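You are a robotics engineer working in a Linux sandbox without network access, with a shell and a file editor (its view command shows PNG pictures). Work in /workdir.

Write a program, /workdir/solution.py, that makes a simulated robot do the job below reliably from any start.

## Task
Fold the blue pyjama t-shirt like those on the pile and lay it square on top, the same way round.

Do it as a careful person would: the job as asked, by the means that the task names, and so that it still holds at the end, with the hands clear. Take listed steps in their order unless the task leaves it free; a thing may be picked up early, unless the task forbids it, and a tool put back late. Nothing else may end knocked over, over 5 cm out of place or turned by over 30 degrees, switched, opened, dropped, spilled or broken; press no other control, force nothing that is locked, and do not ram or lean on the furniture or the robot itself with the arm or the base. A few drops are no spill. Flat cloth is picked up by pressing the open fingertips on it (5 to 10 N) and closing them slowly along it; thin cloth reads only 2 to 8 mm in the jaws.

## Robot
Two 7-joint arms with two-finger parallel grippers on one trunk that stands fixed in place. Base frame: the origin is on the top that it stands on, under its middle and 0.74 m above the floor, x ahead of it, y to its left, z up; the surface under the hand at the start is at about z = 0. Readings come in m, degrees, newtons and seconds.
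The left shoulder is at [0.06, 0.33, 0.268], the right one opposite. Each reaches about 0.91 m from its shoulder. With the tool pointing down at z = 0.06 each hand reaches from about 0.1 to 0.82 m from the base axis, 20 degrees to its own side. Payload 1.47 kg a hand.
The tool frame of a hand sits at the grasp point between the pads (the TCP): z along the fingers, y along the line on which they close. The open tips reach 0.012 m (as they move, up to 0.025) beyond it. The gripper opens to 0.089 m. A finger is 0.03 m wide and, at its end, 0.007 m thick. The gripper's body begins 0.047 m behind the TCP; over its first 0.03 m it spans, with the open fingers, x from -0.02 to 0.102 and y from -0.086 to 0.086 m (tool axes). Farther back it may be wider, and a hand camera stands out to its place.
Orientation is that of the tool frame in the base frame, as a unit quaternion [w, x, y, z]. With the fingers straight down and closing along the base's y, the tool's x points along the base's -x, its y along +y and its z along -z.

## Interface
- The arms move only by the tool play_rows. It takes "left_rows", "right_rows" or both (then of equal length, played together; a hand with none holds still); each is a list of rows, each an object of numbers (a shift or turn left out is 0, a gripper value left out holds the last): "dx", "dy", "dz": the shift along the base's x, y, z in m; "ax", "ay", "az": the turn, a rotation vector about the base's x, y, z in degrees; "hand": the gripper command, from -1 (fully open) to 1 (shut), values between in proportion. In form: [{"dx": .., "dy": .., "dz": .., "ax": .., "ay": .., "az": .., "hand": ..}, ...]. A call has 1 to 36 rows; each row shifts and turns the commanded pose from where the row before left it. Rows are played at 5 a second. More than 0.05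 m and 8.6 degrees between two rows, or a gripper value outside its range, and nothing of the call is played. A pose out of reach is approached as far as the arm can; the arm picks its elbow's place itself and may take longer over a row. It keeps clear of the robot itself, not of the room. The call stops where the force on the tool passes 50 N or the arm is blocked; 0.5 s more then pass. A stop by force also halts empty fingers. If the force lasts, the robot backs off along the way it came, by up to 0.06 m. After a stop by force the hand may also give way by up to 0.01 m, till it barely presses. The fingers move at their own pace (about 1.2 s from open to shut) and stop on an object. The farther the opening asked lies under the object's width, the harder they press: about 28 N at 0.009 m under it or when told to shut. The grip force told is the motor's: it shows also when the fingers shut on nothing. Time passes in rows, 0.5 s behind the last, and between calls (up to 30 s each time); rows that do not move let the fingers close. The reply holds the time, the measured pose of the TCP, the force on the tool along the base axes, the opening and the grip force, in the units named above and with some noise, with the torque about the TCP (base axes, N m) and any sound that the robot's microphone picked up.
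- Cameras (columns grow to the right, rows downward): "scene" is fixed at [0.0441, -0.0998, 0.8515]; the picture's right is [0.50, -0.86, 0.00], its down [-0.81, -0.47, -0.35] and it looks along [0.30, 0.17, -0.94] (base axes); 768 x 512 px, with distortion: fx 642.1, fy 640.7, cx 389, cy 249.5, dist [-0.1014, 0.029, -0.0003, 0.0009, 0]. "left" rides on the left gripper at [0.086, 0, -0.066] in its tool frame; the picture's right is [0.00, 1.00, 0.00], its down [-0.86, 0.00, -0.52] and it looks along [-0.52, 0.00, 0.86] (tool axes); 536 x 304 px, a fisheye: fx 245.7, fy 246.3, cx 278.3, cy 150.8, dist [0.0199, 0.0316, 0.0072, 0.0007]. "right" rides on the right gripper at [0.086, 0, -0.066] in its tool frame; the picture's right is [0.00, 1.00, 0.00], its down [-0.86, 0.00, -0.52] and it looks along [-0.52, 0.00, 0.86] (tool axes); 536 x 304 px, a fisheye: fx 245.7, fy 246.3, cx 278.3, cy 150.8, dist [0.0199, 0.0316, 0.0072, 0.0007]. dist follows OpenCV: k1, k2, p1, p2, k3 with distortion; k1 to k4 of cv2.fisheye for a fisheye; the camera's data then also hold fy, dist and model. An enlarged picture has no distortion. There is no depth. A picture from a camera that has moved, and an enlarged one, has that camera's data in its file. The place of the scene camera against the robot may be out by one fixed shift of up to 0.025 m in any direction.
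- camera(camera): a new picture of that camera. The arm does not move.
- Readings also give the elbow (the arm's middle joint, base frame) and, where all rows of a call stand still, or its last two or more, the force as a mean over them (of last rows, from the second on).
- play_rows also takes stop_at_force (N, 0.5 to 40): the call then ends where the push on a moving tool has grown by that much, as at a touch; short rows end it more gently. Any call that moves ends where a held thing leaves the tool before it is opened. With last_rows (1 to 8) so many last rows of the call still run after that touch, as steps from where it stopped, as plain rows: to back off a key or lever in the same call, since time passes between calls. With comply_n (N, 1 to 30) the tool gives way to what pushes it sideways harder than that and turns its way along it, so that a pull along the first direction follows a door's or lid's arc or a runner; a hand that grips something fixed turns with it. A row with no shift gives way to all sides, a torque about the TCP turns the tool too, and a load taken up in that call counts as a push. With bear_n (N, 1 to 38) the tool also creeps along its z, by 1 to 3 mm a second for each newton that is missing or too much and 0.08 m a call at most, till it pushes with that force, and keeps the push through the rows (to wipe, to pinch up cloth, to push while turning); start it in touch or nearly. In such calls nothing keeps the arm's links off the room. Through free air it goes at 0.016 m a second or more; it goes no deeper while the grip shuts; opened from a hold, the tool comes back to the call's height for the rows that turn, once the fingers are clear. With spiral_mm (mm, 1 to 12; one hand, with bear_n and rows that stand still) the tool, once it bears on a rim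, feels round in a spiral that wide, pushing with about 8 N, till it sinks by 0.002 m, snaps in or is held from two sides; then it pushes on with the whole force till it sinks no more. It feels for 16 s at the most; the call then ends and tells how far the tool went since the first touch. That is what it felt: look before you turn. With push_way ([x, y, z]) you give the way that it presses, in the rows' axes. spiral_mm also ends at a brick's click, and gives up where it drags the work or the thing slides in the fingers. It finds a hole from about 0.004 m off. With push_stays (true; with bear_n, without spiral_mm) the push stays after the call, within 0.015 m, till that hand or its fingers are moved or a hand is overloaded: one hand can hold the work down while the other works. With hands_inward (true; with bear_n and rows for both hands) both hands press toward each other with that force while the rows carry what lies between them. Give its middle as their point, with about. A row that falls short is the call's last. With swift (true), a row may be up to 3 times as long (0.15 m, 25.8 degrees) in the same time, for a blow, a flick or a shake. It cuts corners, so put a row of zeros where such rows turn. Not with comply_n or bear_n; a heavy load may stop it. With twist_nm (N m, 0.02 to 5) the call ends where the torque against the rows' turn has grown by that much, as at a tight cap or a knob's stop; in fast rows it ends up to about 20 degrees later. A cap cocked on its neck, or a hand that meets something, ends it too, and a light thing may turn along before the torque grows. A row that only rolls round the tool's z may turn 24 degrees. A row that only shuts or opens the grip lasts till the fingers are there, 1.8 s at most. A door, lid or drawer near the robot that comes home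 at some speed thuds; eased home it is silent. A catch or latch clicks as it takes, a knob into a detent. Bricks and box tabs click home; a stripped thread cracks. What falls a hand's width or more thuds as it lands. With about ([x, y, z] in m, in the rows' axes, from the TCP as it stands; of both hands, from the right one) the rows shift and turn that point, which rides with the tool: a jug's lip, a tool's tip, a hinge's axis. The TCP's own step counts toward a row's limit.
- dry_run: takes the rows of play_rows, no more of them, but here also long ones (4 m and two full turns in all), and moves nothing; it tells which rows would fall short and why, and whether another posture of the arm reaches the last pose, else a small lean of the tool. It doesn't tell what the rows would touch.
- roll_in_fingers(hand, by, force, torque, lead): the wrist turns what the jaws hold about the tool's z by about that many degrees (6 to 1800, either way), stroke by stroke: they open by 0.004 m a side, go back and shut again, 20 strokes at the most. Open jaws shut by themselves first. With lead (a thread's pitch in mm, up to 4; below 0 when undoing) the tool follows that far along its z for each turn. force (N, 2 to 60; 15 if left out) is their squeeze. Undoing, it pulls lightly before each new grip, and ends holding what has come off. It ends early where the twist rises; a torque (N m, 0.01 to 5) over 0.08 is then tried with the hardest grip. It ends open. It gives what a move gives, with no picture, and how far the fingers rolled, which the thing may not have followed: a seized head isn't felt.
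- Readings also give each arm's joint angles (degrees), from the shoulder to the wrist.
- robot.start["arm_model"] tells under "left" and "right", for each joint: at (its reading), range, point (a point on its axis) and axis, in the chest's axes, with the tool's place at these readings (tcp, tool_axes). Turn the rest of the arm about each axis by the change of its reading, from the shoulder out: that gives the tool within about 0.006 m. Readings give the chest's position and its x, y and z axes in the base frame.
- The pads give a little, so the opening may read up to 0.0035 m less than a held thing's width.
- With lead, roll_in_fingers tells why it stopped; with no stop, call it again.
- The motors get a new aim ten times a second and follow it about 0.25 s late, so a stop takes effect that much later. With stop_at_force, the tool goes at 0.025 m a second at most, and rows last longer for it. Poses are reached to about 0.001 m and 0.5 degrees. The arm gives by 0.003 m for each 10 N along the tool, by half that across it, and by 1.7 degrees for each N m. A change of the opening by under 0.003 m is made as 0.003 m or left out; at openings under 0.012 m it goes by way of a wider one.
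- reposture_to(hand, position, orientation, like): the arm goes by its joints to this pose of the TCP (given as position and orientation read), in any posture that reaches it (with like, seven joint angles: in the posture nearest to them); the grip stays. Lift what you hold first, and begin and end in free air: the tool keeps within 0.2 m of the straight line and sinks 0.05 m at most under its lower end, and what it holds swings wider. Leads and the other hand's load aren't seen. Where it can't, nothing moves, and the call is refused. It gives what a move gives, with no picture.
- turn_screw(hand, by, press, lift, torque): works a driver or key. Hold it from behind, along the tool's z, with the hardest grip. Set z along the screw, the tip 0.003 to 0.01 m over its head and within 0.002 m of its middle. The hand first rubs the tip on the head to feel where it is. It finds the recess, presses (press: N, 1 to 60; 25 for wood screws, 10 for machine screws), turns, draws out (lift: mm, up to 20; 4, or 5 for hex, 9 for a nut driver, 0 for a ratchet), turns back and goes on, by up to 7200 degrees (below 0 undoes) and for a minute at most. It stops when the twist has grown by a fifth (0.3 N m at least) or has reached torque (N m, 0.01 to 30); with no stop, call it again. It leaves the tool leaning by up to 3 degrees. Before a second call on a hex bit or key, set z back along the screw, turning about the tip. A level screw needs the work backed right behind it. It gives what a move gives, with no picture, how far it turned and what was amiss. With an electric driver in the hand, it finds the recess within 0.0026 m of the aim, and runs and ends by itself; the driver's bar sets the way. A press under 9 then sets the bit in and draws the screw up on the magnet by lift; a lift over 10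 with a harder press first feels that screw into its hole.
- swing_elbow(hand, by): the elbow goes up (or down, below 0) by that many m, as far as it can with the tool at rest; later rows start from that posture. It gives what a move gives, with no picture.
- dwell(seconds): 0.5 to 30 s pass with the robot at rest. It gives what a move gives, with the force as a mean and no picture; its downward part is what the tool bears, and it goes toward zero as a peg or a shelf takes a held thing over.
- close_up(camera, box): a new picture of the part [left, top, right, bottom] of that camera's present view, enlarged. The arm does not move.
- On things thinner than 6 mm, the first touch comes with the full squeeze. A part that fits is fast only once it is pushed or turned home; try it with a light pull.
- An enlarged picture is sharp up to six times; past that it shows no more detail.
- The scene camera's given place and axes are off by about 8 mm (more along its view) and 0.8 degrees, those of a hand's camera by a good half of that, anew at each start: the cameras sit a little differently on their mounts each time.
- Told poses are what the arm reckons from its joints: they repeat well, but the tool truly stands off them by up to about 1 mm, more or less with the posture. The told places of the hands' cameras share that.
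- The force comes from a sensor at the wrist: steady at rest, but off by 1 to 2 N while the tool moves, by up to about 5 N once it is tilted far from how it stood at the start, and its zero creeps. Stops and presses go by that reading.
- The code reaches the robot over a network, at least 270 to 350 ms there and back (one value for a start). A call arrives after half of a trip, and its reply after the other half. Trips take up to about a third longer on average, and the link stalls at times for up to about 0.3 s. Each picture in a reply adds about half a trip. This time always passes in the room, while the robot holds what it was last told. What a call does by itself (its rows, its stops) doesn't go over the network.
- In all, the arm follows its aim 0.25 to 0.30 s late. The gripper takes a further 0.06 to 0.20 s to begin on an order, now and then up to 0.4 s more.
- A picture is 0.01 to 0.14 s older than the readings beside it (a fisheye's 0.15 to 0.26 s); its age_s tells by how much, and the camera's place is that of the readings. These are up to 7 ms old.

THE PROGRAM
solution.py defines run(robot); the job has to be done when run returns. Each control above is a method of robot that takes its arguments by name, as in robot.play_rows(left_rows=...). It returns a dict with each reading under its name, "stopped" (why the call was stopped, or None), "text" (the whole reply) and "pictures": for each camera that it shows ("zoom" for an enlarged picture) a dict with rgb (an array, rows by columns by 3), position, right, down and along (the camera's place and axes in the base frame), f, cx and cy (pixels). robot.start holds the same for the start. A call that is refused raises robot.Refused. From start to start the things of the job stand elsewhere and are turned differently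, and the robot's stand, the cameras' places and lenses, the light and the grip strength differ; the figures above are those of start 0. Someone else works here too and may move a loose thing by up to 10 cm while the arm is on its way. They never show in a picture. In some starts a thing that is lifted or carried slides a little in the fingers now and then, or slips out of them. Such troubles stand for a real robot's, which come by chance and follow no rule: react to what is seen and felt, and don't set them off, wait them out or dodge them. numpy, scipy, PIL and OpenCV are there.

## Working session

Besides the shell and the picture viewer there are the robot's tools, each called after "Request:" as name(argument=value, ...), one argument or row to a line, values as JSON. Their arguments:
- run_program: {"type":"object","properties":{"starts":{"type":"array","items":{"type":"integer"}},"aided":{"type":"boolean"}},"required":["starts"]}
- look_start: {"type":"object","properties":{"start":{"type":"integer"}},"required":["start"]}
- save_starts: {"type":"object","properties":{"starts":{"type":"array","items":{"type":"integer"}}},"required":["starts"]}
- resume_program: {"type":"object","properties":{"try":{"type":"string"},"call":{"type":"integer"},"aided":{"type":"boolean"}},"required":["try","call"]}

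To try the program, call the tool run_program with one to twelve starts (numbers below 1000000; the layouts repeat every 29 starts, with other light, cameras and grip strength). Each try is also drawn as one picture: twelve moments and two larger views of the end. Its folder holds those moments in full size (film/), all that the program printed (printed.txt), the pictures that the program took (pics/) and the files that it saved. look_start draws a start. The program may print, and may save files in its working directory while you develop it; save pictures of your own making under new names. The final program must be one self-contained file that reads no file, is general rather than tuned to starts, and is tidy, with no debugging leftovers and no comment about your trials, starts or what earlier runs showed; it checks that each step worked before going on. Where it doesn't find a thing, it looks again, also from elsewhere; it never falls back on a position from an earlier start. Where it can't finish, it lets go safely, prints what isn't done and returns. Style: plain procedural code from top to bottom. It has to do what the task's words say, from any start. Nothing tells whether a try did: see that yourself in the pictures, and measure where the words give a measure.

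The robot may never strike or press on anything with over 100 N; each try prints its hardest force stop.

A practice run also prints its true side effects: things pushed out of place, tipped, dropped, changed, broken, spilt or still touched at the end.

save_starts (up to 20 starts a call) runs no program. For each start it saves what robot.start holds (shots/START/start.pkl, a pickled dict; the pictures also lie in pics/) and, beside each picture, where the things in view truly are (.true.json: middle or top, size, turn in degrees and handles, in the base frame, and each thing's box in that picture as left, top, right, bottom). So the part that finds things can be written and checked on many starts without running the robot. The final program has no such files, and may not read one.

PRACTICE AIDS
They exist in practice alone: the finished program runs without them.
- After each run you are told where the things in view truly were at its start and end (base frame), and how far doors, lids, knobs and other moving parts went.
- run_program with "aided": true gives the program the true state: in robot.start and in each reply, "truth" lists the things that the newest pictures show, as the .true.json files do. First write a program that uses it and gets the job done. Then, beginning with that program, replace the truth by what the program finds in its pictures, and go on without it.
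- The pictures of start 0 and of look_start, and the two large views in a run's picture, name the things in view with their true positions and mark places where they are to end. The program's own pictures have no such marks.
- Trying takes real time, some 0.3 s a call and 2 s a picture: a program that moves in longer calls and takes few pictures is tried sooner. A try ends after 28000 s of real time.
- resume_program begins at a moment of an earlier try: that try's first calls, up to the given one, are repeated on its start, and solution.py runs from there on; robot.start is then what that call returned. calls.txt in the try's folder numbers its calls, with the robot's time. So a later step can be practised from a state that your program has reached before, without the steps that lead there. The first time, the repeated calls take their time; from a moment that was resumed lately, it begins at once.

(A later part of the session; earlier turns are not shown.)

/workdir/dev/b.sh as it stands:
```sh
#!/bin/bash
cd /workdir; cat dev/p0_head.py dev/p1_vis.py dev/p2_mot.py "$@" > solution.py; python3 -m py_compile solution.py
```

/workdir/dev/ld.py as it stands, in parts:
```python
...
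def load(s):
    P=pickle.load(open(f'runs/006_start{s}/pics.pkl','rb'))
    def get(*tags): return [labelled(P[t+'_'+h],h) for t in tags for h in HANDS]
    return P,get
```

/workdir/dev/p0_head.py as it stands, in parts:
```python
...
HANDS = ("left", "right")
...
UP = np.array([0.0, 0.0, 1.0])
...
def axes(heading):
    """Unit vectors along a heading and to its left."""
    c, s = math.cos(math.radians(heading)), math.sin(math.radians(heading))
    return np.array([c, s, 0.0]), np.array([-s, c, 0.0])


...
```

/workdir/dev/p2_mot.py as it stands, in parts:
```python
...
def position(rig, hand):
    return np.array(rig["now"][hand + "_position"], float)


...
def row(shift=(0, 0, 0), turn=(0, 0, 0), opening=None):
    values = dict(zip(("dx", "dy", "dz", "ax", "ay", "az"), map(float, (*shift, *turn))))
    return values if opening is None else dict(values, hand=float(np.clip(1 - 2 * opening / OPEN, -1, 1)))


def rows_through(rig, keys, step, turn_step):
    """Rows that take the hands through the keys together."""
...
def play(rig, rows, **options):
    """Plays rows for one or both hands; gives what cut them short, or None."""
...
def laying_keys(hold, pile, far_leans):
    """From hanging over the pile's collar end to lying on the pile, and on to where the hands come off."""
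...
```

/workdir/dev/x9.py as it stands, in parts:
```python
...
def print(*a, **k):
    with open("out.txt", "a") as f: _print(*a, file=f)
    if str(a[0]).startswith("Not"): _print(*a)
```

Request:
run_program(
  starts=[215,216,217,218,219,220,221,222,223,224,225,226],
)

```text
start 215: the program ran to its end; ended at 144 s after 76 calls; force stops 0; side effects: none; picture: runs/022_start215/film.png
truly, at the start (base frame, m): blue pyjama t-shirt middle [0.284, -0.05, 0.002], its own corners (two of the hem, then the upper outer ends) [[0.526, -0.2, 0.002], [0.503, 0.132, 0.002], [0.152, 0.193, 0.003], [0.187, -0.31, 0.003]], the middle of its top edge [0.081, -0.065, 0.002], 100% lying open; folded yellow t-shirt middle [0.302, 0.351, 0.052], turned 120.0 degrees; folded green t-shirt middle [0.296, 0.359, 0.031], turned 121.0 degrees; folded grey t-shirt middle [0.294, 0.351, 0.01], turned 118.0 degrees
truly, at the end (base frame, m): blue pyjama t-shirt middle [0.315, 0.365, 0.076], its own corners (two of the hem, then the upper outer ends) [[0.239, 0.297, 0.074], [0.248, 0.321, 0.078], [0.298, 0.341, 0.076], [0.264, 0.381, 0.081]], the middle of its top edge [0.221, 0.306, 0.064], 28% lying open; folded yellow t-shirt middle [0.302, 0.351, 0.052], turned 120.0 degrees; folded green t-shirt middle [0.296, 0.359, 0.031], turned 121.0 degrees; folded grey t-shirt middle [0.294, 0.351, 0.01], turned 118.0 degrees
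Folded and on the pile: edges within 0.011 m and size within 0.005 m of the pile's, 0.006 m sticking out

start 216: the program ran to its end; ended at 143 s after 74 calls; force stops 0; side effects: none; picture: runs/022_start216/film.png
truly, at the start (base frame, m): blue pyjama t-shirt middle [0.284, -0.05, 0.002], its own corners (two of the hem, then the upper outer ends) [[0.526, -0.2, 0.002], [0.503, 0.132, 0.002], [0.152, 0.193, 0.003], [0.187, -0.31, 0.003]], the middle of its top edge [0.081, -0.065, 0.002], 100% lying open; folded yellow t-shirt middle [0.304, 0.353, 0.052], turned 86.0 degrees; folded green t-shirt middle [0.301, 0.362, 0.031], turned 87.0 degrees; folded grey t-shirt middle [0.296, 0.359, 0.01], turned 85.0 degrees
truly, at the end (base frame, m): blue pyjama t-shirt middle [0.318, 0.354, 0.075], its own corners (two of the hem, then the upper outer ends) [[0.219, 0.333, 0.069], [0.244, 0.348, 0.083], [0.282, 0.332, 0.075], [0.272, 0.395, 0.081]], the middle of its top edge [0.209, 0.359, 0.064], 28% lying open; folded yellow t-shirt middle [0.304, 0.353, 0.052], turned 86.0 degrees; folded green t-shirt middle [0.301, 0.362, 0.031], turned 87.0 degrees; folded grey t-shirt middle [0.296, 0.359, 0.01], turned 85.0 degrees
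Folded and on the pile: edges within 0.003 m and size within 0.005 m of the pile's, 0.010 m sticking out

start 217: the program ran to its end; ended at 120 s after 61 calls; force stops 0; side effects: none; picture: runs/022_start217/film.png
truly, at the start (base frame, m): blue pyjama t-shirt middle [0.284, -0.05, 0.002], its own corners (two of the hem, then the upper outer ends) [[0.526, -0.2, 0.002], [0.503, 0.132, 0.002], [0.152, 0.193, 0.003], [0.187, -0.31, 0.003]], the middle of its top edge [0.081, -0.065, 0.002], 100% lying open
truly, at the end (base frame, m): blue pyjama t-shirt middle [0.157, 0.485, 0.04], its own corners (two of the hem, then the upper outer ends) [[0.171, 0.464, 0.002], [0.156, 0.519, 0.005], [0.161, 0.493, 0.011], [0.127, 0.513, 0.003]], the middle of its top edge [0.145, 0.493, 0.002], 19% lying open; folded yellow t-shirt middle [0.298, 0.409, 0.052], turned 58.0 degrees; folded green t-shirt middle [0.289, 0.423, 0.031], turned 62.0 degrees; folded grey t-shirt middle [0.281, 0.421, 0.01], turned 60.0 degrees
Not done: a move was cut short (stopped in row 3 (left hand): the arm was blocked (arm near the other arm); the commanded pose is now the measured one)

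start 218: the program ran to its end; ended at 138 s after 74 calls; force stops 0; side effects: none; picture: runs/022_start218/film.png
truly, at the start (base frame, m): blue pyjama t-shirt middle [0.284, -0.05, 0.002], its own corners (two of the hem, then the upper outer ends) [[0.526, -0.2, 0.002], [0.503, 0.132, 0.002], [0.152, 0.193, 0.003], [0.187, -0.31, 0.003]], the middle of its top edge [0.081, -0.065, 0.002], 100% lying open; folded yellow t-shirt middle [0.275, 0.375, 0.052], turned 107.0 degrees; folded green t-shirt middle [0.269, 0.38, 0.031], turned 108.0 degrees; folded grey t-shirt middle [0.265, 0.37, 0.01], turned 105.0 degrees
truly, at the end (base frame, m): blue pyjama t-shirt middle [0.285, 0.379, 0.074], its own corners (two of the hem, then the upper outer ends) [[0.208, 0.299, 0.069], [0.205, 0.374, 0.08], [0.245, 0.372, 0.074], [0.225, 0.389, 0.089]], the middle of its top edge [0.182, 0.343, 0.064], 29% lying open; folded yellow t-shirt middle [0.275, 0.375, 0.052], turned 107.0 degrees; folded green t-shirt middle [0.269, 0.38, 0.031], turned 108.0 degrees; folded grey t-shirt middle [0.265, 0.37, 0.01], turned 105.0 degrees
Folded and on the pile: edges within 0.007 m and size within 0.011 m of the pile's, 0.010 m sticking out

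start 219: the program ran to its end; ended at 140 s after 77 calls; force stops 0; side effects: none; picture: runs/022_start219/film.png
truly, at the start (base frame, m): blue pyjama t-shirt middle [0.284, -0.05, 0.002], its own corners (two of the hem, then the upper outer ends) [[0.526, -0.2, 0.002], [0.503, 0.132, 0.002], [0.152, 0.193, 0.003], [0.187, -0.31, 0.003]], the middle of its top edge [0.081, -0.065, 0.002], 100% lying open; folded yellow t-shirt middle [0.358, 0.4, 0.052], turned 113.0 degrees; folded green t-shirt middle [0.352, 0.409, 0.031], turned 114.0 degrees; folded grey t-shirt middle [0.349, 0.4, 0.01], turned 112.0 degrees
truly, at the end (base frame, m): blue pyjama t-shirt middle [0.37, 0.406, 0.075], its own corners (two of the hem, then the upper outer ends) [[0.296, 0.353, 0.074], [0.293, 0.389, 0.078], [0.35, 0.37, 0.069], [0.299, 0.4, 0.085]], the middle of its top edge [0.269, 0.367, 0.064], 29% lying open; folded yellow t-shirt middle [0.358, 0.4, 0.052], turned 113.0 degrees; folded green t-shirt middle [0.352, 0.409, 0.031], turned 114.0 degrees; folded grey t-shirt middle [0.349, 0.4, 0.01], turned 112.0 degrees
Folded and on the pile: edges within 0.010 m and size within 0.013 m of the pile's, 0.012 m sticking out

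start 220: the program ran to its end; ended at 145 s after 77 calls; force stops 0; side effects: none; picture: runs/022_start220/film.png
truly, at the start (base frame, m): blue pyjama t-shirt middle [0.284, -0.05, 0.002], its own corners (two of the hem, then the upper outer ends) [[0.527, -0.2, 0.002], [0.503, 0.132, 0.002], [0.152, 0.193, 0.003], [0.187, -0.31, 0.003]], the middle of its top edge [0.081, -0.065, 0.002], 100% lying open; folded yellow t-shirt middle [0.277, 0.426, 0.052], turned 82.0 degrees; folded green t-shirt middle [0.274, 0.438, 0.031], turned 83.0 degrees
truly, at the end (base frame, m): blue pyjama t-shirt middle [0.286, 0.424, 0.074], its own corners (two of the hem, then the upper outer ends) [[0.188, 0.398, 0.072], [0.198, 0.459, 0.072], [0.25, 0.439, 0.074], [0.218, 0.436, 0.072]], the middle of its top edge [0.185, 0.445, 0.064], 30% lying open; folded yellow t-shirt middle [0.277, 0.426, 0.052], turned 82.0 degrees; folded green t-shirt middle [0.274, 0.438, 0.031], turned 83.0 degrees; folded grey t-shirt middle [0.268, 0.435, 0.01], turned 80.0 degrees
Not done: the shirt is on the pile, but not neatly: edges within 0.021 m and size within 0.029 m of the pile's, 0.022 m sticking out

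start 221: the program ran to its end; ended at 139 s after 76 calls; force stops 0; side effects: none; picture: runs/022_start221/film.png
truly, at the start (base frame, m): blue pyjama t-shirt middle [0.284, -0.05, 0.002], its own corners (two of the hem, then the upper outer ends) [[0.527, -0.2, 0.002], [0.503, 0.132, 0.002], [0.152, 0.193, 0.003], [0.187, -0.31, 0.003]], the middle of its top edge [0.081, -0.065, 0.002], 100% lying open; folded yellow t-shirt middle [0.331, 0.43, 0.052], turned 106.0 degrees
truly, at the end (base frame, m): blue pyjama t-shirt middle [0.342, 0.436, 0.074], its own corners (two of the hem, then the upper outer ends) [[0.263, 0.379, 0.076], [0.273, 0.43, 0.083], [0.293, 0.432, 0.076], [0.275, 0.434, 0.089]], the middle of its top edge [0.234, 0.402, 0.069], 29% lying open; folded yellow t-shirt middle [0.331, 0.43, 0.052], turned 106.0 degrees; folded green t-shirt middle [0.324, 0.434, 0.031], turned 107.0 degrees; folded grey t-shirt middle [0.321, 0.425, 0.01], turned 105.0 degrees
Folded and on the pile: edges within 0.008 m and size within 0.013 m of the pile's, 0.010 m sticking out

start 222: the program ran to its end; ended at 137 s after 74 calls; force stops 0; side effects: none; picture: runs/022_start222/film.png
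truly, at the start (base frame, m): blue pyjama t-shirt middle [0.284, -0.05, 0.002], its own corners (two of the hem, then the upper outer ends) [[0.527, -0.2, 0.002], [0.503, 0.132, 0.002], [0.152, 0.193, 0.003], [0.187, -0.31, 0.003]], the middle of its top edge [0.081, -0.065, 0.002], 100% lying open; folded yellow t-shirt middle [0.33, 0.331, 0.052], turned 83.0 degrees; folded green t-shirt middle [0.327, 0.343, 0.031], turned 84.0 degrees; folded grey t-shirt middle [0.321, 0.339, 0.01], turned 81.0 degrees
truly, at the end (base frame, m): blue pyjama t-shirt middle [0.34, 0.332, 0.074], its own corners (two of the hem, then the upper outer ends) [[0.246, 0.312, 0.073], [0.254, 0.361, 0.075], [0.285, 0.313, 0.07], [0.3, 0.378, 0.082]], the middle of its top edge [0.229, 0.346, 0.064], 29% lying open; folded yellow t-shirt middle [0.33, 0.331, 0.052], turned 83.0 degrees; folded green t-shirt middle [0.327, 0.343, 0.031], turned 84.0 degrees; folded grey t-shirt middle [0.321, 0.339, 0.01], turned 81.0 degrees
Folded and on the pile: edges within 0.012 m and size within 0.015 m of the pile's, 0.012 m sticking out

start 223: the program ran to its end; ended at 138 s after 74 calls; force stops 0; side effects: none; picture: runs/022_start223/film.png
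truly, at the start (base frame, m): blue pyjama t-shirt middle [0.284, -0.05, 0.002], its own corners (two of the hem, then the upper outer ends) [[0.526, -0.2, 0.002], [0.503, 0.132, 0.002], [0.152, 0.193, 0.003], [0.187, -0.31, 0.003]], the middle of its top edge [0.081, -0.065, 0.002], 100% lying open; folded yellow t-shirt middle [0.383, 0.34, 0.052], turned 102.0 degrees; folded green t-shirt middle [0.376, 0.341, 0.031], turned 103.0 degrees; folded grey t-shirt middle [0.372, 0.334, 0.01], turned 100.0 degrees
truly, at the end (base frame, m): blue pyjama t-shirt middle [0.393, 0.344, 0.075], its own corners (two of the hem, then the upper outer ends) [[0.3, 0.286, 0.071], [0.301, 0.363, 0.072], [0.361, 0.307, 0.077], [0.334, 0.363, 0.083]], the middle of its top edge [0.289, 0.312, 0.067], 28% lying open; folded yellow t-shirt middle [0.383, 0.34, 0.052], turned 102.0 degrees; folded green t-shirt middle [0.376, 0.341, 0.031], turned 103.0 degrees; folded grey t-shirt middle [0.372, 0.334, 0.01], turned 100.0 degrees
Folded and on the pile: edges within 0.009 m and size within 0.015 m of the pile's, 0.010 m sticking out

start 224: the program ran to its end; ended at 139 s after 74 calls; force stops 0; side effects: none; picture: runs/022_start224/film.png
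truly, at the start (base frame, m): blue pyjama t-shirt middle [0.284, -0.05, 0.002], its own corners (two of the hem, then the upper outer ends) [[0.526, -0.2, 0.002], [0.503, 0.132, 0.002], [0.152, 0.193, 0.003], [0.187, -0.31, 0.003]], the middle of its top edge [0.081, -0.065, 0.002], 100% lying open; folded yellow t-shirt middle [0.333, 0.383, 0.052], turned 78.0 degrees; folded green t-shirt middle [0.332, 0.397, 0.031], turned 79.0 degrees; folded grey t-shirt middle [0.326, 0.391, 0.01], turned 76.0 degrees
truly, at the end (base frame, m): blue pyjama t-shirt middle [0.343, 0.38, 0.074], its own corners (two of the hem, then the upper outer ends) [[0.239, 0.375, 0.074], [0.266, 0.416, 0.068], [0.302, 0.384, 0.069], [0.31, 0.422, 0.082]], the middle of its top edge [0.234, 0.396, 0.064], 29% lying open; folded yellow t-shirt middle [0.334, 0.383, 0.052], turned 78.0 degrees; folded green t-shirt middle [0.332, 0.397, 0.031], turned 79.0 degrees; folded grey t-shirt middle [0.326, 0.391, 0.01], turned 76.0 degrees
Folded and on the pile: edges within 0.007 m and size within 0.005 m of the pile's, 0.006 m sticking out

start 225: the program ran to its end; ended at 144 s after 74 calls; force stops 0; side effects: none; picture: runs/022_start225/film.png
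truly, at the start (base frame, m): blue pyjama t-shirt middle [0.284, -0.05, 0.002], its own corners (two of the hem, then the upper outer ends) [[0.526, -0.2, 0.002], [0.503, 0.132, 0.002], [0.152, 0.193, 0.003], [0.187, -0.31, 0.003]], the middle of its top edge [0.081, -0.065, 0.002], 100% lying open; folded yellow t-shirt middle [0.329, 0.43, 0.052], turned 65.0 degrees; folded green t-shirt middle [0.33, 0.435, 0.031], turned 66.0 degrees; folded grey t-shirt middle [0.323, 0.43, 0.01], turned 63.0 degrees
truly, at the end (base frame, m): blue pyjama t-shirt middle [0.342, 0.419, 0.077], its own corners (two of the hem, then the upper outer ends) [[0.236, 0.419, 0.069], [0.269, 0.452, 0.067], [0.305, 0.417, 0.067], [0.309, 0.465, 0.093]], the middle of its top edge [0.246, 0.466, 0.064], 27% lying open; folded yellow t-shirt middle [0.329, 0.43, 0.052], turned 65.0 degrees; folded green t-shirt middle [0.33, 0.435, 0.031], turned 66.0 degrees; folded grey t-shirt middle [0.323, 0.43, 0.01], turned 63.0 degrees
Folded and on the pile: edges within 0.011 m and size within 0.009 m of the pile's, 0.012 m sticking out

start 226: the program ran to its end; ended at 135 s after 76 calls; force stops 0; side effects: none; picture: runs/022_start226/film.png
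truly, at the start (base frame, m): blue pyjama t-shirt middle [0.284, -0.05, 0.002], its own corners (two of the hem, then the upper outer ends) [[0.526, -0.2, 0.002], [0.503, 0.132, 0.002], [0.152, 0.193, 0.003], [0.187, -0.31, 0.003]], the middle of its top edge [0.081, -0.065, 0.002], 100% lying open; folded yellow t-shirt middle [0.391, 0.348, 0.052], turned 107.0 degrees; folded green t-shirt middle [0.384, 0.353, 0.031], turned 108.0 degrees; folded grey t-shirt middle [0.381, 0.344, 0.01], turned 106.0 degrees
truly, at the end (base frame, m): blue pyjama t-shirt middle [0.398, 0.353, 0.073], its own corners (two of the hem, then the upper outer ends) [[0.322, 0.28, 0.071], [0.306, 0.343, 0.076], [0.354, 0.333, 0.067], [0.347, 0.365, 0.082]], the middle of its top edge [0.292, 0.318, 0.064], 30% lying open; folded yellow t-shirt middle [0.391, 0.348, 0.052], turned 107.0 degrees; folded green t-shirt middle [0.384, 0.353, 0.031], turned 108.0 degrees; folded grey t-shirt middle [0.381, 0.344, 0.01], turned 106.0 degrees
Folded and on the pile: edges within 0.011 m and size within 0.019 m of the pile's, 0.010 m sticking out
```

```bash
cd /workdir; cp solution.py dev/solution_022.py; tail -18 runs/022_start217/calls.txt | tr '\n' ';'; echo; tail -30 runs/022_start220/calls.txt | tr '\n' ';'; echo; grep -n "" runs/021_start14/log.txt | sed -n '22,34p' | tr -s ' ' | cut -c1-260; ls runs/022_start217/pics | tail -8
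```

```text
44 86.2 s play_rows;45 86.6 s camera;46 87.1 s camera;47 88.7 s play_rows;48 90.6 s play_rows;49 93.7 s play_rows;50 97.2 s play_rows;51 97.5 s dry_run;52 97.8 s dry_run;53 98.2 s dry_run;54 103.6 s play_rows;55 104.0 s camera;56 104.5 s camera;57 105.9 s play_rows;58 114.4 s play_rows;59 116.3 s play_rows;60 118.2 s play_rows;61 119.8 s play_rows;
48 91.2 s play_rows;49 94.2 s play_rows;50 97.9 s play_rows;51 98.3 s dry_run;52 98.7 s dry_run;53 104.8 s play_rows;54 105.1 s camera;55 105.6 s camera;56 110.8 s play_rows;57 113.6 s play_rows;58 116.6 s play_rows;59 118.6 s play_rows;60 120.6 s play_rows;61 121.7 s play_rows;62 123.1 s play_rows;63 125.3 s play_rows;64 126.4 s play_rows;65 127.7 s play_rows;66 130.1 s play_rows;67 131.2 s play_rows;68 132.5 s play_rows;69 134.8 s play_rows;70 135.9 s play_rows;71 137.9 s play_rows;72 138.2 s camera;73 140.9 s play_rows;74 141.2 s camera;75 143.1 s play_rows;76 144.2 s play_rows;77 145.2 s play_rows;
22:87.0 None l p[0.298 0.022 0.106] w0.0547 F[0.0, 0.5, 0.2] q[ 34 -4 18 144 2 40 145] e[0.07 0.3 0.56] | r p[ 0.309 -0.111 0.106] w0.0547 F[-2.2, -1.6, -2.8] q[ 54 -20 -33 165 66 36 -129] e[ 0.05 -0.39 0.56]
23:90.4 None l p[0.298 0.021 0.038] w0.0547 F[-0.2, 0.4, 0.4] q[ 34 7 18 146 -5 28 150] e[0.12 0.27 0.55] | r p[ 0.306 -0.112 0.038] w0.0547 F[-1.9, -1.5, -2.7] q[ 59 1 -37 161 88 42 -153] e[ 0.11 -0.31 0.56]
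24:92.3 None l p[0.299 0.02 0.027] w0.0551 F[-1.4, 1.2, 5.3] q[ 34 9 17 145 -6 26 151] e[0.13 0.26 0.55] | r p[ 0.307 -0.112 0.029] w0.0559 F[-3.6, -2.6, 9.6] q[ 59 4 -37 160 91 45 -156] e[ 0.12 -0.29 0.56]
25:95.4 None l p[0.325 0.021 0.03 ] w0.0072 F[-2.0, -0.7, 6.2] q[ 33 11 16 142 -6 27 148] e[0.14 0.26 0.55] | r p[ 0.332 -0.11 0.032] w0.0072 F[-4.9, -1.8, 6.8] q[ 57 7 -37 156 89 47 -154] e[ 0.13 -0.28 0.55]
26:98.9 None l p[0.416 0.069 0.302] w0.0068 F[-0.2, -2.6, -0.5] q[ 11 10 9 97 30 99 104] e[0.16 0.3 0.55] | r p[ 0.412 -0.084 0.308] w0.0068 F[-2.2, 0.0, -4.6] q[ 49 -21 -38 140 64 64 -116] e[ 0.04 -0.4 0.56]
27:106.3 None l p[0.237 0.527 0.305] w0.0068 F[-0.4, -0.7, -0.6] q[-12 -8 -9 121 -28 115 31] e[0.07 0.34 0.57] | r p[0.175 0.396 0.298] w0.0068 F[-1.8, -1.4, -5.2] q[ 81 26 -7 102 141 47 -91] e[ 0.09 -0.16 0.51]
28:113.6 None l p[0.409 0.44 0.103] w0.0068 F[-0.8, -0.4, -0.1] q[ -8 15 -11 120 3 76 38] e[0.18 0.36 0.54] | r p[0.346 0.305 0.098] w0.0065 F[-2.0, -1.4, -4.7] q[ 73 41 -17 108 140 56 -112] e[ 0.14 -0.12 0.46]
29:115.7 None l p[0.427 0.431 0.173] w0.0498 F[-0.3, 0.0, -0.3] q[ -7 11 -10 112 3 87 40] e[0.16 0.35 0.55] | r p[0.363 0.295 0.168] w0.0498 F[-1.9, -2.1, -4.9] q[ 74 32 -20 109 134 52 -106] e[ 0.13 -0.14 0.49]
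30:118.3 None l p[0.426 0.431 0.202] w0.0889 F[-0.1, -0.4, -0.2] q[ -7 9 -10 109 3 91 40] e[0.16 0.35 0.55] | r p[ 0.42 -0.05 0.26] w0.0885 F[-1.8, -1.6, -3.0] q[ 57 -18 -32 138 46 45 -95] e[ 0.06 -0.38 0.56]
31:120.5 None l p[0.377 0.406 0.317] w0.0889 F[-0.1, 0.2, 0.2] q[ -1 -20 3 123 -21 92 91] e[0.01 0.33 0.56] | r p[ 0.42 -0.05 0.26] w0.0889 F[-1.7, -1.6, -3.2] q[ 57 -18 -32 138 46 46 -95] e[ 0.06 -0.38 0.56]
32:123.0 None l p[0.31 0.237 0.316] w0.0889 F[0.0, 0.6, 0.1] q[ 7 -23 20 123 -7 101 111] e[-0.01 0.32 0.56] | r p[ 0.42 -0.05 0.26] w0.0889 F[-1.7, -1.5, -3.2] q[ 57 -18 -32 138 46 46 -95] e[ 0.06 -0.38 0.56]
33:127.9 None l p[0.372 0.397 0.106] w0.0889 F[-0.2, 0.1, 0.0] q[ 26 -22 -40 156 -21 43 -24] e[0.01 0.39 0.55] | r p[ 0.42 -0.05 0.26] w0.0889 F[-1.7, -1.4, -3.2] q[ 57 -18 -32 138 46 46 -95] e[ 0.06 -0.38 0.56]
34:130.1 stopped in row 7 (left hand): the force on the tool changed by as much as was asked; the commanded pose now lies on the row's line, as far along as the tool got l p[0.373 0.397 0.085] w0.0889 F[-0.4, 0.1, 2.0] q[ 27 -18 -42 158 -20 38 -25] e[0.03 0.38
057_left.json
057_left.png
058_right.json
058_right.png
069_left.json
069_left.png
070_right.json
070_right.png
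```

View /workdir/runs/022_start217/film.png

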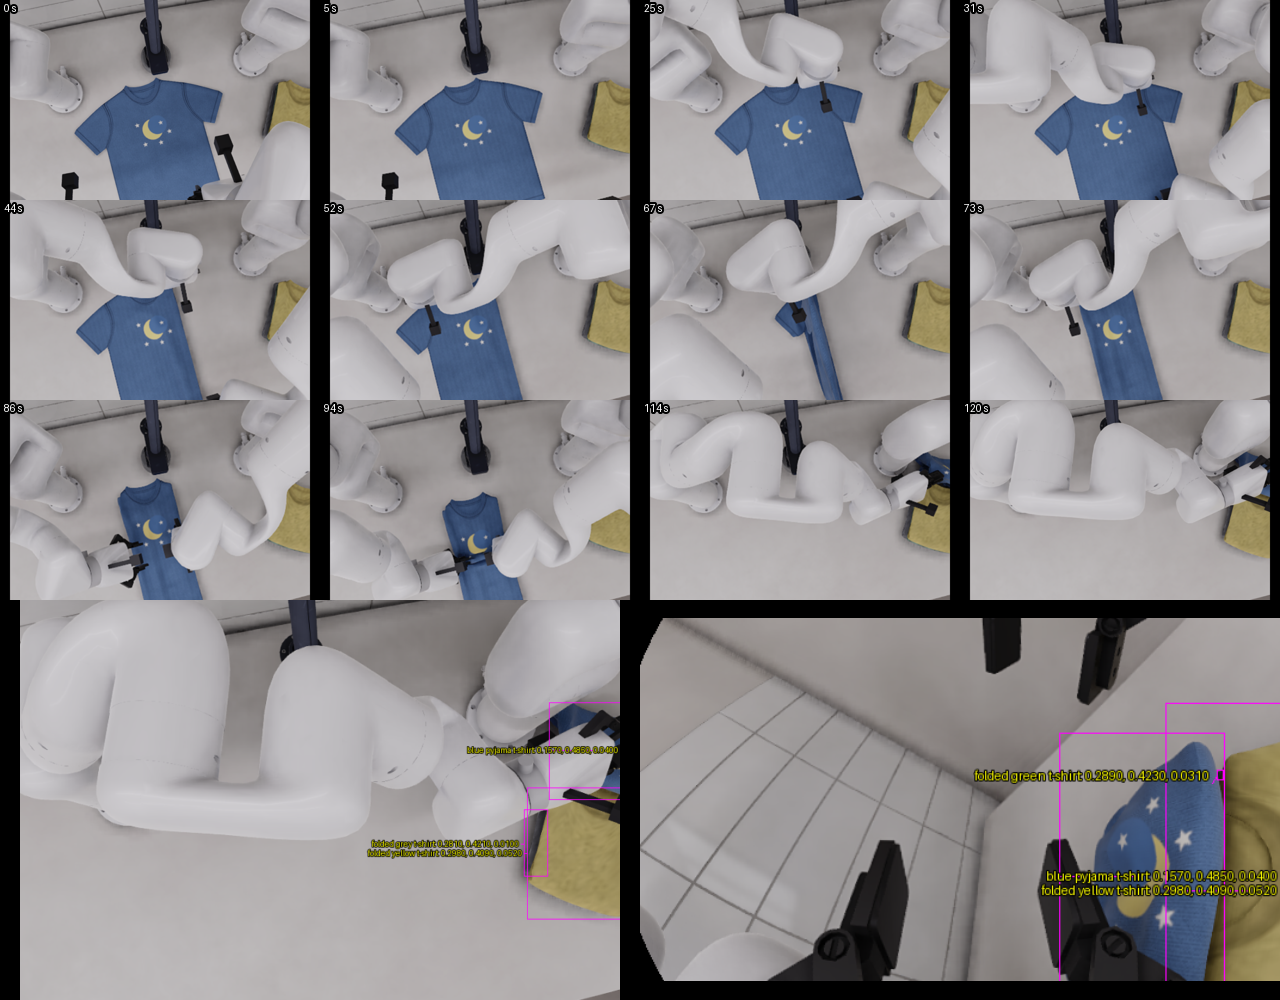

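```bash
cd /workdir && cat dev/x6.py | head -60; python3 - <<'E'
import json
for n in ('069_left','070_right'):
    d=json.load(open('runs/022_start217/pics/%s.json'%n)); print(n,{k:d[k] for k in ('position','along','down')})
E
python3 - <<'E'
import cv2,glob,numpy as np
fs=sorted(glob.glob('/workdir/runs/022_start217/film/*.png')); print(fs[-3:])
a=cv2.imread(fs[-2]); print(a.shape)
l=cv2.imread('/workdir/runs/022_start217/pics/069_left.png'); r=cv2.imread('/workdir/runs/022_start217/pics/070_right.png')
b=np.vstack([l,r]); a=cv2.resize(a,(int(a.shape[1]*608/a.shape[0]),608))
cv2.imwrite('/workdir/dev/o.png',np.hstack([a,b]))
E
```

```text
def probe(rig, f, far_leans):
    hold = dict(side=1, apart=0.0645, length=0.228, high=0.29); pile = dict(frame=f, top=0.062)
    goal = place(f, -0.114); here = sum(position(rig, h) for h in HANDS) / 2
    via = (max(0.34, goal[0]), (here[1] + goal[1]) / 2, 4 + (f[2] - 4) / 2)
    keys = laying_keys(hold, pile, far_leans)
    keys.insert(0, carrying_key(hold, place(via, 0, 0, hold["high"]), via[2], (50, far_leans[0] / 2), TOE_IN))
    return rig["robot"].dry_run(**{h + "_rows": r for h, r in rows_through(rig, keys, 1.0, 180.0).items()})["text"]

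def run(robot):
    rig = dict(robot=robot, now=robot.start)
    L = [(14, (0.286, 0.419, -29.0)), (22, (0.329, 0.43, -25)), (24, (0.322, 0.43, -20.0)), (10, (0.342, 0.418, -24.0)), (17, (0.277, 0.426, -8.0)), (9, (0.289, 0.38, -24.0)), (27, (0.283, 0.365, -21.0)), (1, (0.34, 0.421, -2.0)), (7, (0.363, 0.379, -26.0)), (0, (0.368, 0.332, -25.0)), (28, (0.374, 0.278, -9.0)), (13, (0.304, 0.353, -4.0)), (15, (0.275, 0.375, 17.0)), (12, (0.302, 0.351, 30.0)), (8, (0.324, 0.404, 30.0)), (18, (0.331, 0.43, 16.0)), (6, (0.394, 0.432, 16.0)), (16, (0.358, 0.4, 23.0)), (25, (0.354, 0.322, 29.0)), (23, (0.391, 0.348, 17.0)), ('a', (0.22, 0.45, -29)), ('b', (0.29, 0.5, -29)), ('c', (0.2, 0.35, 0)), ('d', (0.42, 0.5, 16)), ('e', (0.45, 0.42, 0))]
    for k, f in L:
        f = moved((f[0], f[1], f[2] + 1), 0, 0.015); out = ""
        for leans in ((80, 50), (65, 40), (50, 20), (35, 15), (35, 0), (25, -10), (10, -20), (0, -34)):
            t = probe(rig, f, leans)
            out += "+" if "fall short" not in t else ("c" if "meet" in t else "j" if "joint" in t else "r")
        print(k, out, end=" | ")
069_left {'position': [0.3247, 0.5898, 0.3107], 'along': [-0.8992, -0.3079, -0.3108], 'down': [0.0468, -0.7741, 0.6313]}
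070_right {'position': [0.2593, 0.35, 0.3465], 'along': [-0.6037, 0.7438, -0.2868], 'down': [-0.5875, -0.6584, -0.4705]}
['/workdir/runs/022_start217/film/09_94s.png', '/workdir/runs/022_start217/film/10_114s.png', '/workdir/runs/022_start217/film/11_120s.png']
(400, 640, 3)
```

View /workdir/dev/o.png

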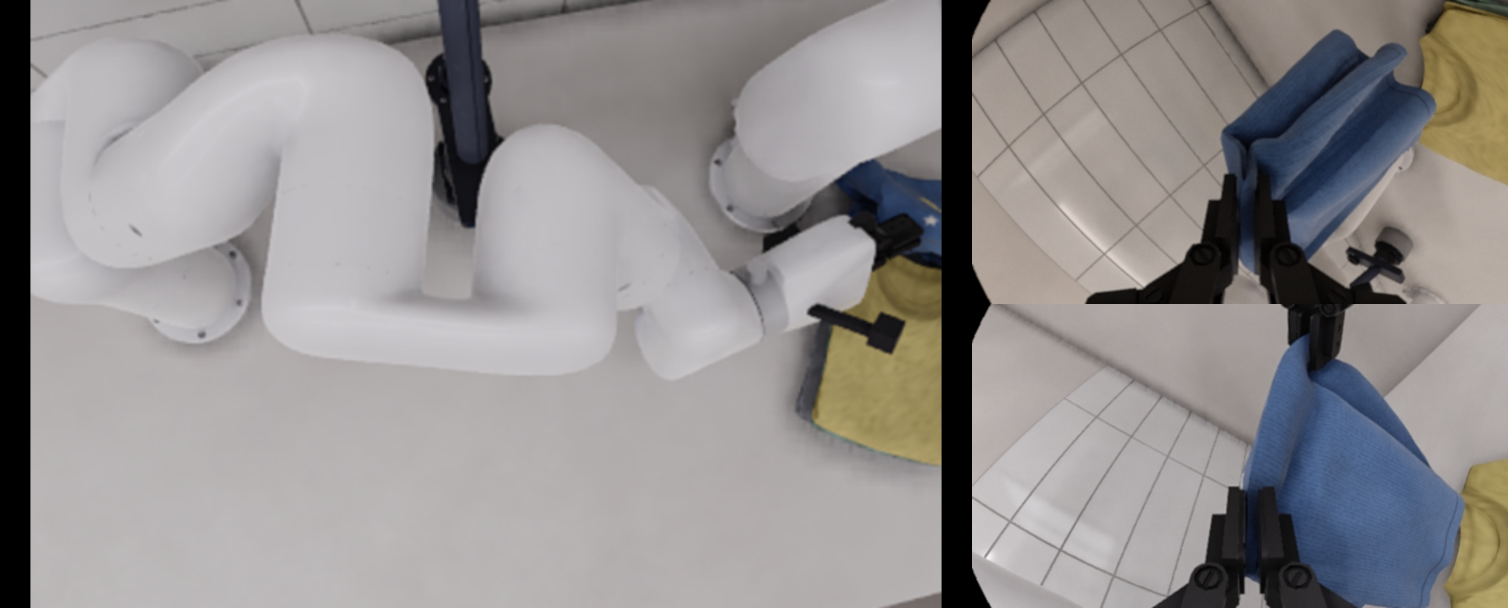

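```bash
cd /workdir && cat > dev/x10.py <<'E'


def run(robot):
    rig = dict(robot=robot, now=robot.start)
    rig["now"] = robot.dwell(seconds=0.5)
    hold = dict(side=1, apart=0.0645, length=0.228, high=0.29)
    for h in HANDS: print(h, position(rig, h), np.round(rig["now"][h + "_joint angles"]), rig["now"][h + "_elbow"], rig["now"][h + "_force"])
    f0 = (0.286, 0.419, -28.0)
    print("model", [np.round(v[0], 3) for v in laying_keys(hold, dict(frame=f0, top=0.062), (65, 40))[0].values()])
    for leans in ((50, 20), (65, 40), (80, 50), (90, 50)):
        out = ""
        for back in (-0.02, -0.01, 0, 0.01, 0.02, 0.03, 0.04):
            keys = laying_keys(hold, dict(frame=(f0[0] - back, f0[1], f0[2]), top=0.062), leans)
            t = robot.dry_run(**{h + "_rows": r for h, r in rows_through(rig, keys, 1.0, 180.0).items()})["text"]
            out += "+" if "fall short" not in t else ("c" if "meet" in t else "j" if "joint" in t else "r")
            if leans == (65, 40) and back == 0.03: print(t[:500])
        print(leans, out)
    for i in range(4):
        t = play(rig, {h: [row(axes(f0[2])[0] * -0.006 - 0.0125 * UP)] for h in HANDS})
        print(i, t, [(position(rig, h), rig["now"][h + "_force"]) for h in HANDS])
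        if t: break
E
dev/b.sh dev/x10.py
```

```text
(no output)
```

Request:
resume_program(
  try="022_start217",
  call=56,
)

```text
start 217: the program ran to its end; ended at 117 s after 31 calls; force stops 0; side effects: pj top is still touched; picture: runs/023_start217/film.png
truly, at the start (base frame, m): blue pyjama t-shirt middle [0.284, -0.05, 0.002], its own corners (two of the hem, then the upper outer ends) [[0.526, -0.2, 0.002], [0.503, 0.132, 0.002], [0.152, 0.193, 0.003], [0.187, -0.31, 0.003]], the middle of its top edge [0.081, -0.065, 0.002], 100% lying open
truly, at the end (base frame, m): blue pyjama t-shirt middle [0.169, 0.481, 0.201], its own corners (two of the hem, then the upper outer ends) [[0.172, 0.447, 0.091], [0.175, 0.51, 0.099], [0.2, 0.485, 0.148], [0.159, 0.499, 0.141]], the middle of its top edge [0.149, 0.491, 0.097], 10% lying open; folded yellow t-shirt middle [0.286, 0.419, 0.052], turned 61.0 degrees; folded green t-shirt middle [0.289, 0.423, 0.031], turned 62.0 degrees; folded grey t-shirt middle [0.281, 0.421, 0.01], turned 59.0 degrees
left [0.2357 0.5279 0.304 ] [-12.  -8.  -9. 122. -28. 114.  31.] [0.066, 0.3402, 0.565] [-0.2, -0.2, 0.1]
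right [0.174  0.3986 0.2985] [ 82.  26.  -8. 101. 140.  46. -90.] [0.0931, -0.1569, 0.5081] [0.6, 0.4, -0.3]
model [array([0.236, 0.526, 0.308]), array([0.174, 0.401, 0.303])]
(50, 20) ++ccccc
right hand would fall short: row 1, 2, 3 (row 1: the arm would meet the other arm; short by 0.01 m and 0.0 degrees; another posture of the arm reaches the last pose)
(65, 40) +++cccc
(80, 50) ++++ccc
(90, 50) +++++cc
0 None [(array([0.231 , 0.5315, 0.2912]), [-0.7, 0.0, 0.5]), (array([0.1693, 0.4016, 0.287 ]), [0.5, 0.5, -0.2])]
1 stopped in row 1 (left hand): the arm was blocked (arm near the other arm); the commanded pose is now the measured one [(array([0.231 , 0.5312, 0.2913]), [-0.6, -0.2, 0.3]), (array([0.1695, 0.4015, 0.2861]), [0.6, 0.4, -1.0])]
```

```bash
cd /workdir; ls runs/022_start220/pics | grep png | tr '\n' ' '; python3 - <<'E'
import cv2,glob,numpy as np
fs=sorted(glob.glob('/workdir/runs/022_start220/pics/*.png'))
fs=[f for f in fs if int(f.split('/')[-1][:3])>25]
ims=[]
for f in fs:
    im=cv2.imread(f); cv2.putText(im,f.split('/')[-1][:-4],(4,20),0,0.7,(0,0,255),2); ims.append(im)
while len(ims)%3: ims.append(np.zeros_like(ims[0]))
cv2.imwrite('/workdir/dev/o.png',np.vstack([np.hstack(ims[i:i+3]) for i in range(0,len(ims),3)]))
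E
```

```text
000_left.png 000_right.png 000_scene.png 001_left.png 002_right.png 006_left.png 007_right.png 010_left.png 011_right.png 014_left.png 015_right.png 020_left.png 021_right.png 032_left.png 033_right.png 038_left.png 039_right.png 050_left.png 051_right.png 058_left.png 059_right.png 070_left.png 071_right.png 092_left.png 095_left.png 
```

View /workdir/dev/o.png

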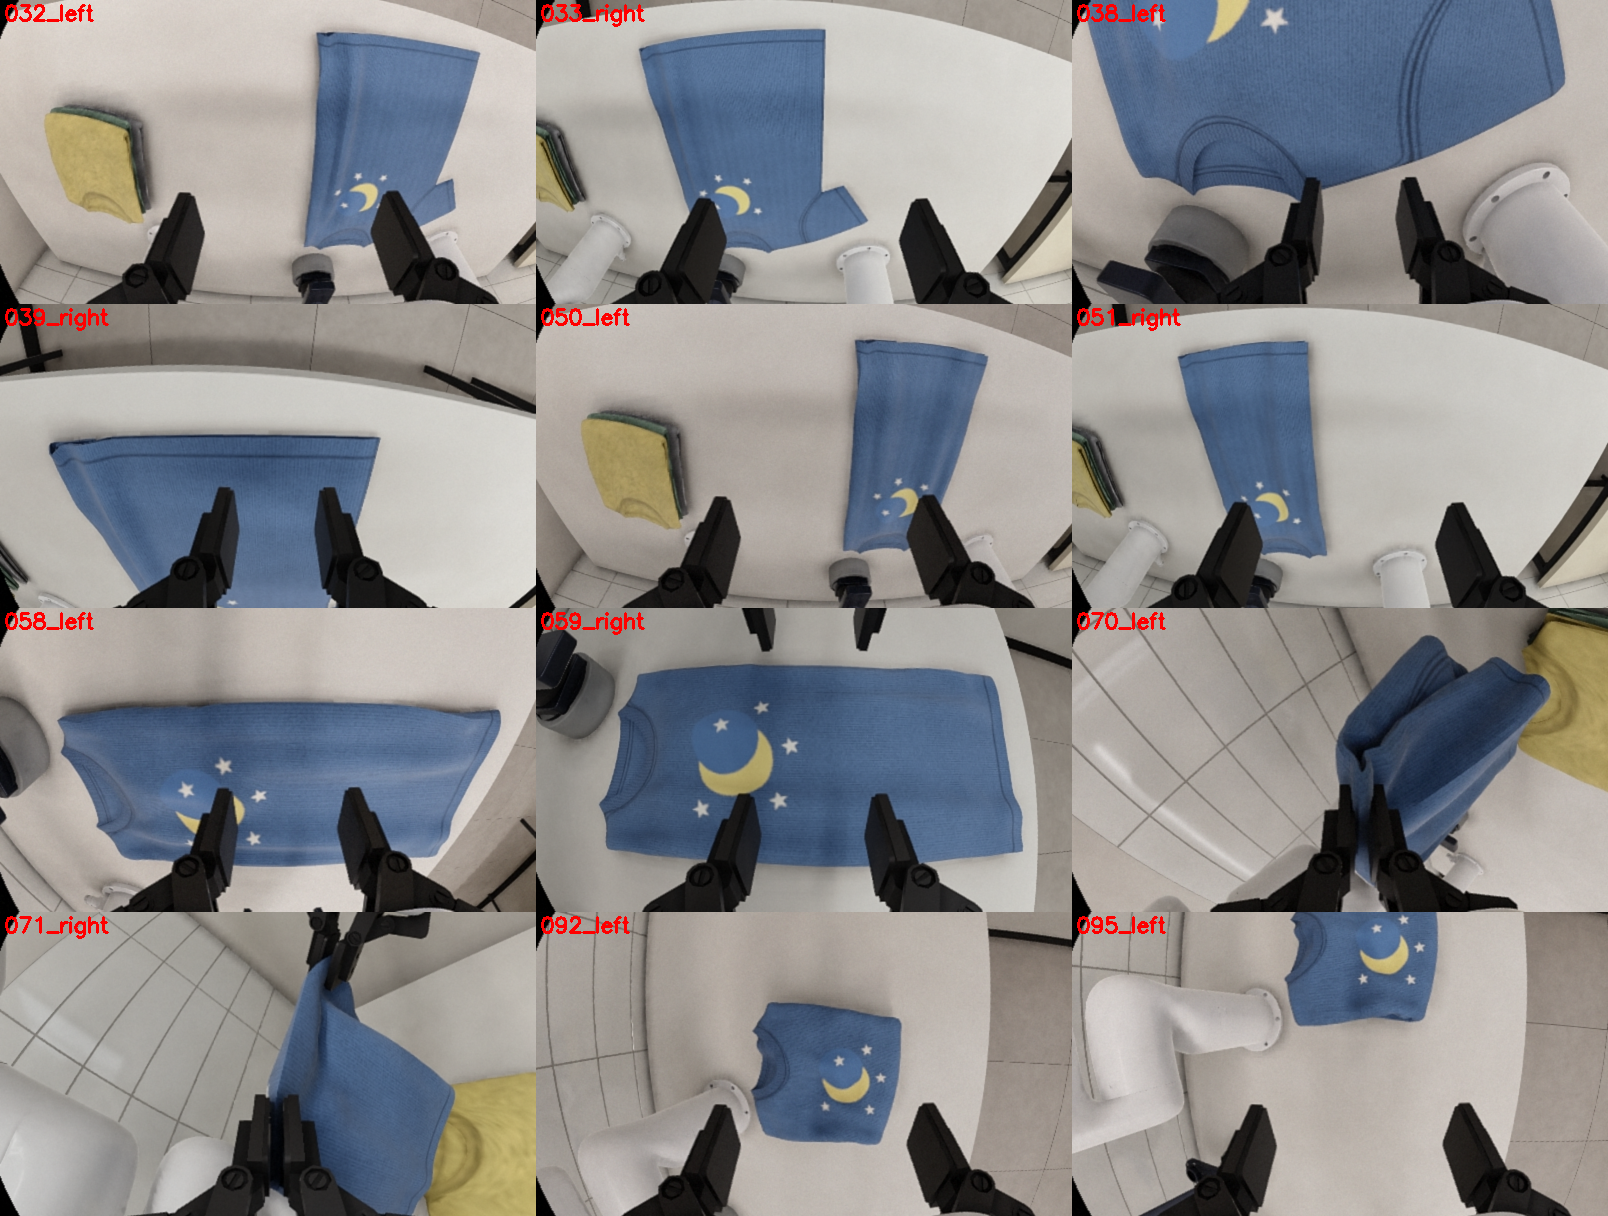

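```bash
cd /workdir; for d in runs/014_start* runs/017_start{14,8,10,7,20,19}; do echo "$(basename $d) $(grep '^V' $d/out.txt | cut -c1-8) $(grep '^strip top\|^end' $d/out.txt | tr '\n' ' ' | tr -s ' ') $(grep -o 'max [0-9]* [0-9]*' $d/out.txt | head -1)"; done; sed -n '4,20p' runs/021_start14/log.txt | tr -s ' ' | sed 's/ w0[^q]*q[^e]*e/ e/g' | cut -c1-150
```

```text
014_start14 V 0 pile strip top 0.023 lat [-36 38 -46 32]  
014_start16 V 0 pile strip top 0.023 lat [-31 49 -53 28] end top 0.102 lat [-12 21 4 47]  max 99 87
014_start17 V 1 pile strip top 0.023 lat [-41 52 -47 37] end top 0.102 lat [-31 31 2 28]  max 97 105
014_start18 V 0 pile strip top 0.023 lat [-37 46 -47 23] end top 0.101 lat [-31 8 -12 29]  max 95 97
014_start22 V 0 pile strip top 0.028 lat [-54 50 -5 -18] end top 0.107 lat [-32 27 21 6]  max 101 103
014_start23 V 1 pile strip top 0.029 lat [-30 48 45 36] end top 0.096 lat [-37 26 -5 42]  max 99 101
014_start24 V 0 pile strip top 0.026 lat [-40 40 -49 37] end top 0.103 lat [-41 20 -21 30]  max 103 99
014_start25 V 1 pile strip top 0.025 lat [-33 59 -31 34] end top 0.1 lat [-24 27 -22 40]  max 95 95
014_start27 V 1 pile strip top 0.023 lat [-37 47 -18 28] end top 0.1 lat [-22 21 4 28]  max 99 103
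014_start6 V 0 pile strip top 0.023 lat [-32 35 -41 42] end top 0.101 lat [-16 3 -4 47]  max 99 95
014_start8 V 0 pile strip top 0.027 lat [-38 47 -40 23] end top 0.102 lat [-22 20 7 35]  max 97 97
014_start9 V 1 pile strip top 0.022 lat [-38 44 -31 30] end top 0.099 lat [-33 32 -19 16]  max 103 99
017_start14 V None strip top 0.024 lat [-46 40 -45 31] end top 0.099 lat [-44 15 -2 26]  max 93 105
017_start8 V None strip top 0.022 lat [-31 57 -52 43] end top 0.106 lat [-24 24 23 43]  max 95 93
017_start10 V None strip top 0.024 lat [-38 49 -52 32] end top 0.101 lat [-18 20 -12 42]  max 101 95
017_start7 V pile strip top 0.022 lat [-31 50 -47 34] end top 0.101 lat [-24 15 -15 40]  max 107 95
017_start20 V pile2 strip top 0.028 lat [-39 53 55 14] end top 0.098 lat [-26 4 -20 32]  max 95 97
017_start19 V nopinc strip top 0.029 lat [-28 34 51 29] end top 0.098 lat [-27 8 -16 41]  max 101 97
29.7 None l p[0.489 0.061 0.079] e[0.18 0.25 0.53] | r p[0.111 0.034 0.08 ] e[ 0.06 -0.3 0.56]
33.0 None l p[0.49 0.06 0.033] e[0.2 0.24 0.51] | r p[0.112 0.034 0.033] e[ 0.07 -0.26 0.56]
34.9 None l p[0.491 0.059 0.027] e[0.2 0.23 0.51] | r p[0.112 0.035 0.026] e[ 0.07 -0.25 0.55]
37.5 None l p[0.493 0.041 0.028] e[0.21 0.23 0.51] | r p[0.114 0.019 0.027] e[ 0.07 -0.26 0.56]
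40.6 None l p[ 0.501 -0.087 0.167] e[0.18 0.25 0.53] | r p[ 0.122 -0.112 0.168] e[ 0.04 -0.39 0.56]
44.3 None l p[0.493 0.041 0.037] e[0.2 0.23 0.51] | r p[0.114 0.019 0.035] e[ 0.07 -0.27 0.56]
46.1 None l p[0.491 0.061 0.107] e[0.17 0.26 0.54] | r p[0.112 0.039 0.106] e[ 0.06 -0.31 0.56]
50.0 None l p[0.436 0.11 0.259] e[0.07 0.32 0.57] | r p[ 0.456 -0.189 0.26 ] e[ 0.07 -0.36 0.56]
54.2 None l p[ 0.126 -0.154 0.13 ] e[0.1 0.23 0.55] | r p[ 0.507 -0.128 0.13 ] e[ 0.15 -0.26 0.54]
57.4 None l p[ 0.127 -0.155 0.08 ] e[0.06 0.2 0.54] | r p[ 0.506 -0.128 0.079] e[ 0.16 -0.24 0.53]
59.9 None l p[ 0.127 -0.155 0.034] e[0.06 0.17 0.52] | r p[ 0.507 -0.128 0.034] e[ 0.18 -0.22 0.52]
61.8 None l p[ 0.128 -0.155 0.027] e[0.06 0.17 0.52] | r p[ 0.508 -0.128 0.027] e[ 0.18 -0.22 0.51]
64.3 None l p[ 0.127 -0.139 0.028] e[0.06 0.18 0.52] | r p[ 0.507 -0.11 0.027] e[ 0.18 -0.21 0.51]
67.5 None l p[ 0.117 -0.007 0.168] e[0.07 0.28 0.56] | r p[0.496 0.019 0.167] e[ 0.15 -0.25 0.54]
70.9 None l p[ 0.128 -0.139 0.035] e[0.06 0.18 0.53] | r p[ 0.507 -0.11 0.037] e[ 0.18 -0.21 0.51]
73.0 None l p[ 0.129 -0.159 0.106] e[0.06 0.21 0.54] | r p[ 0.508 -0.13 0.107] e[ 0.15 -0.25 0.54]
75.8 None l p[0.44 0.116 0.26 ] e[0.09 0.35 0.56] | r p[ 0.46 -0.185 0.259] e[ 0.07 -0.36 0.56]
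```

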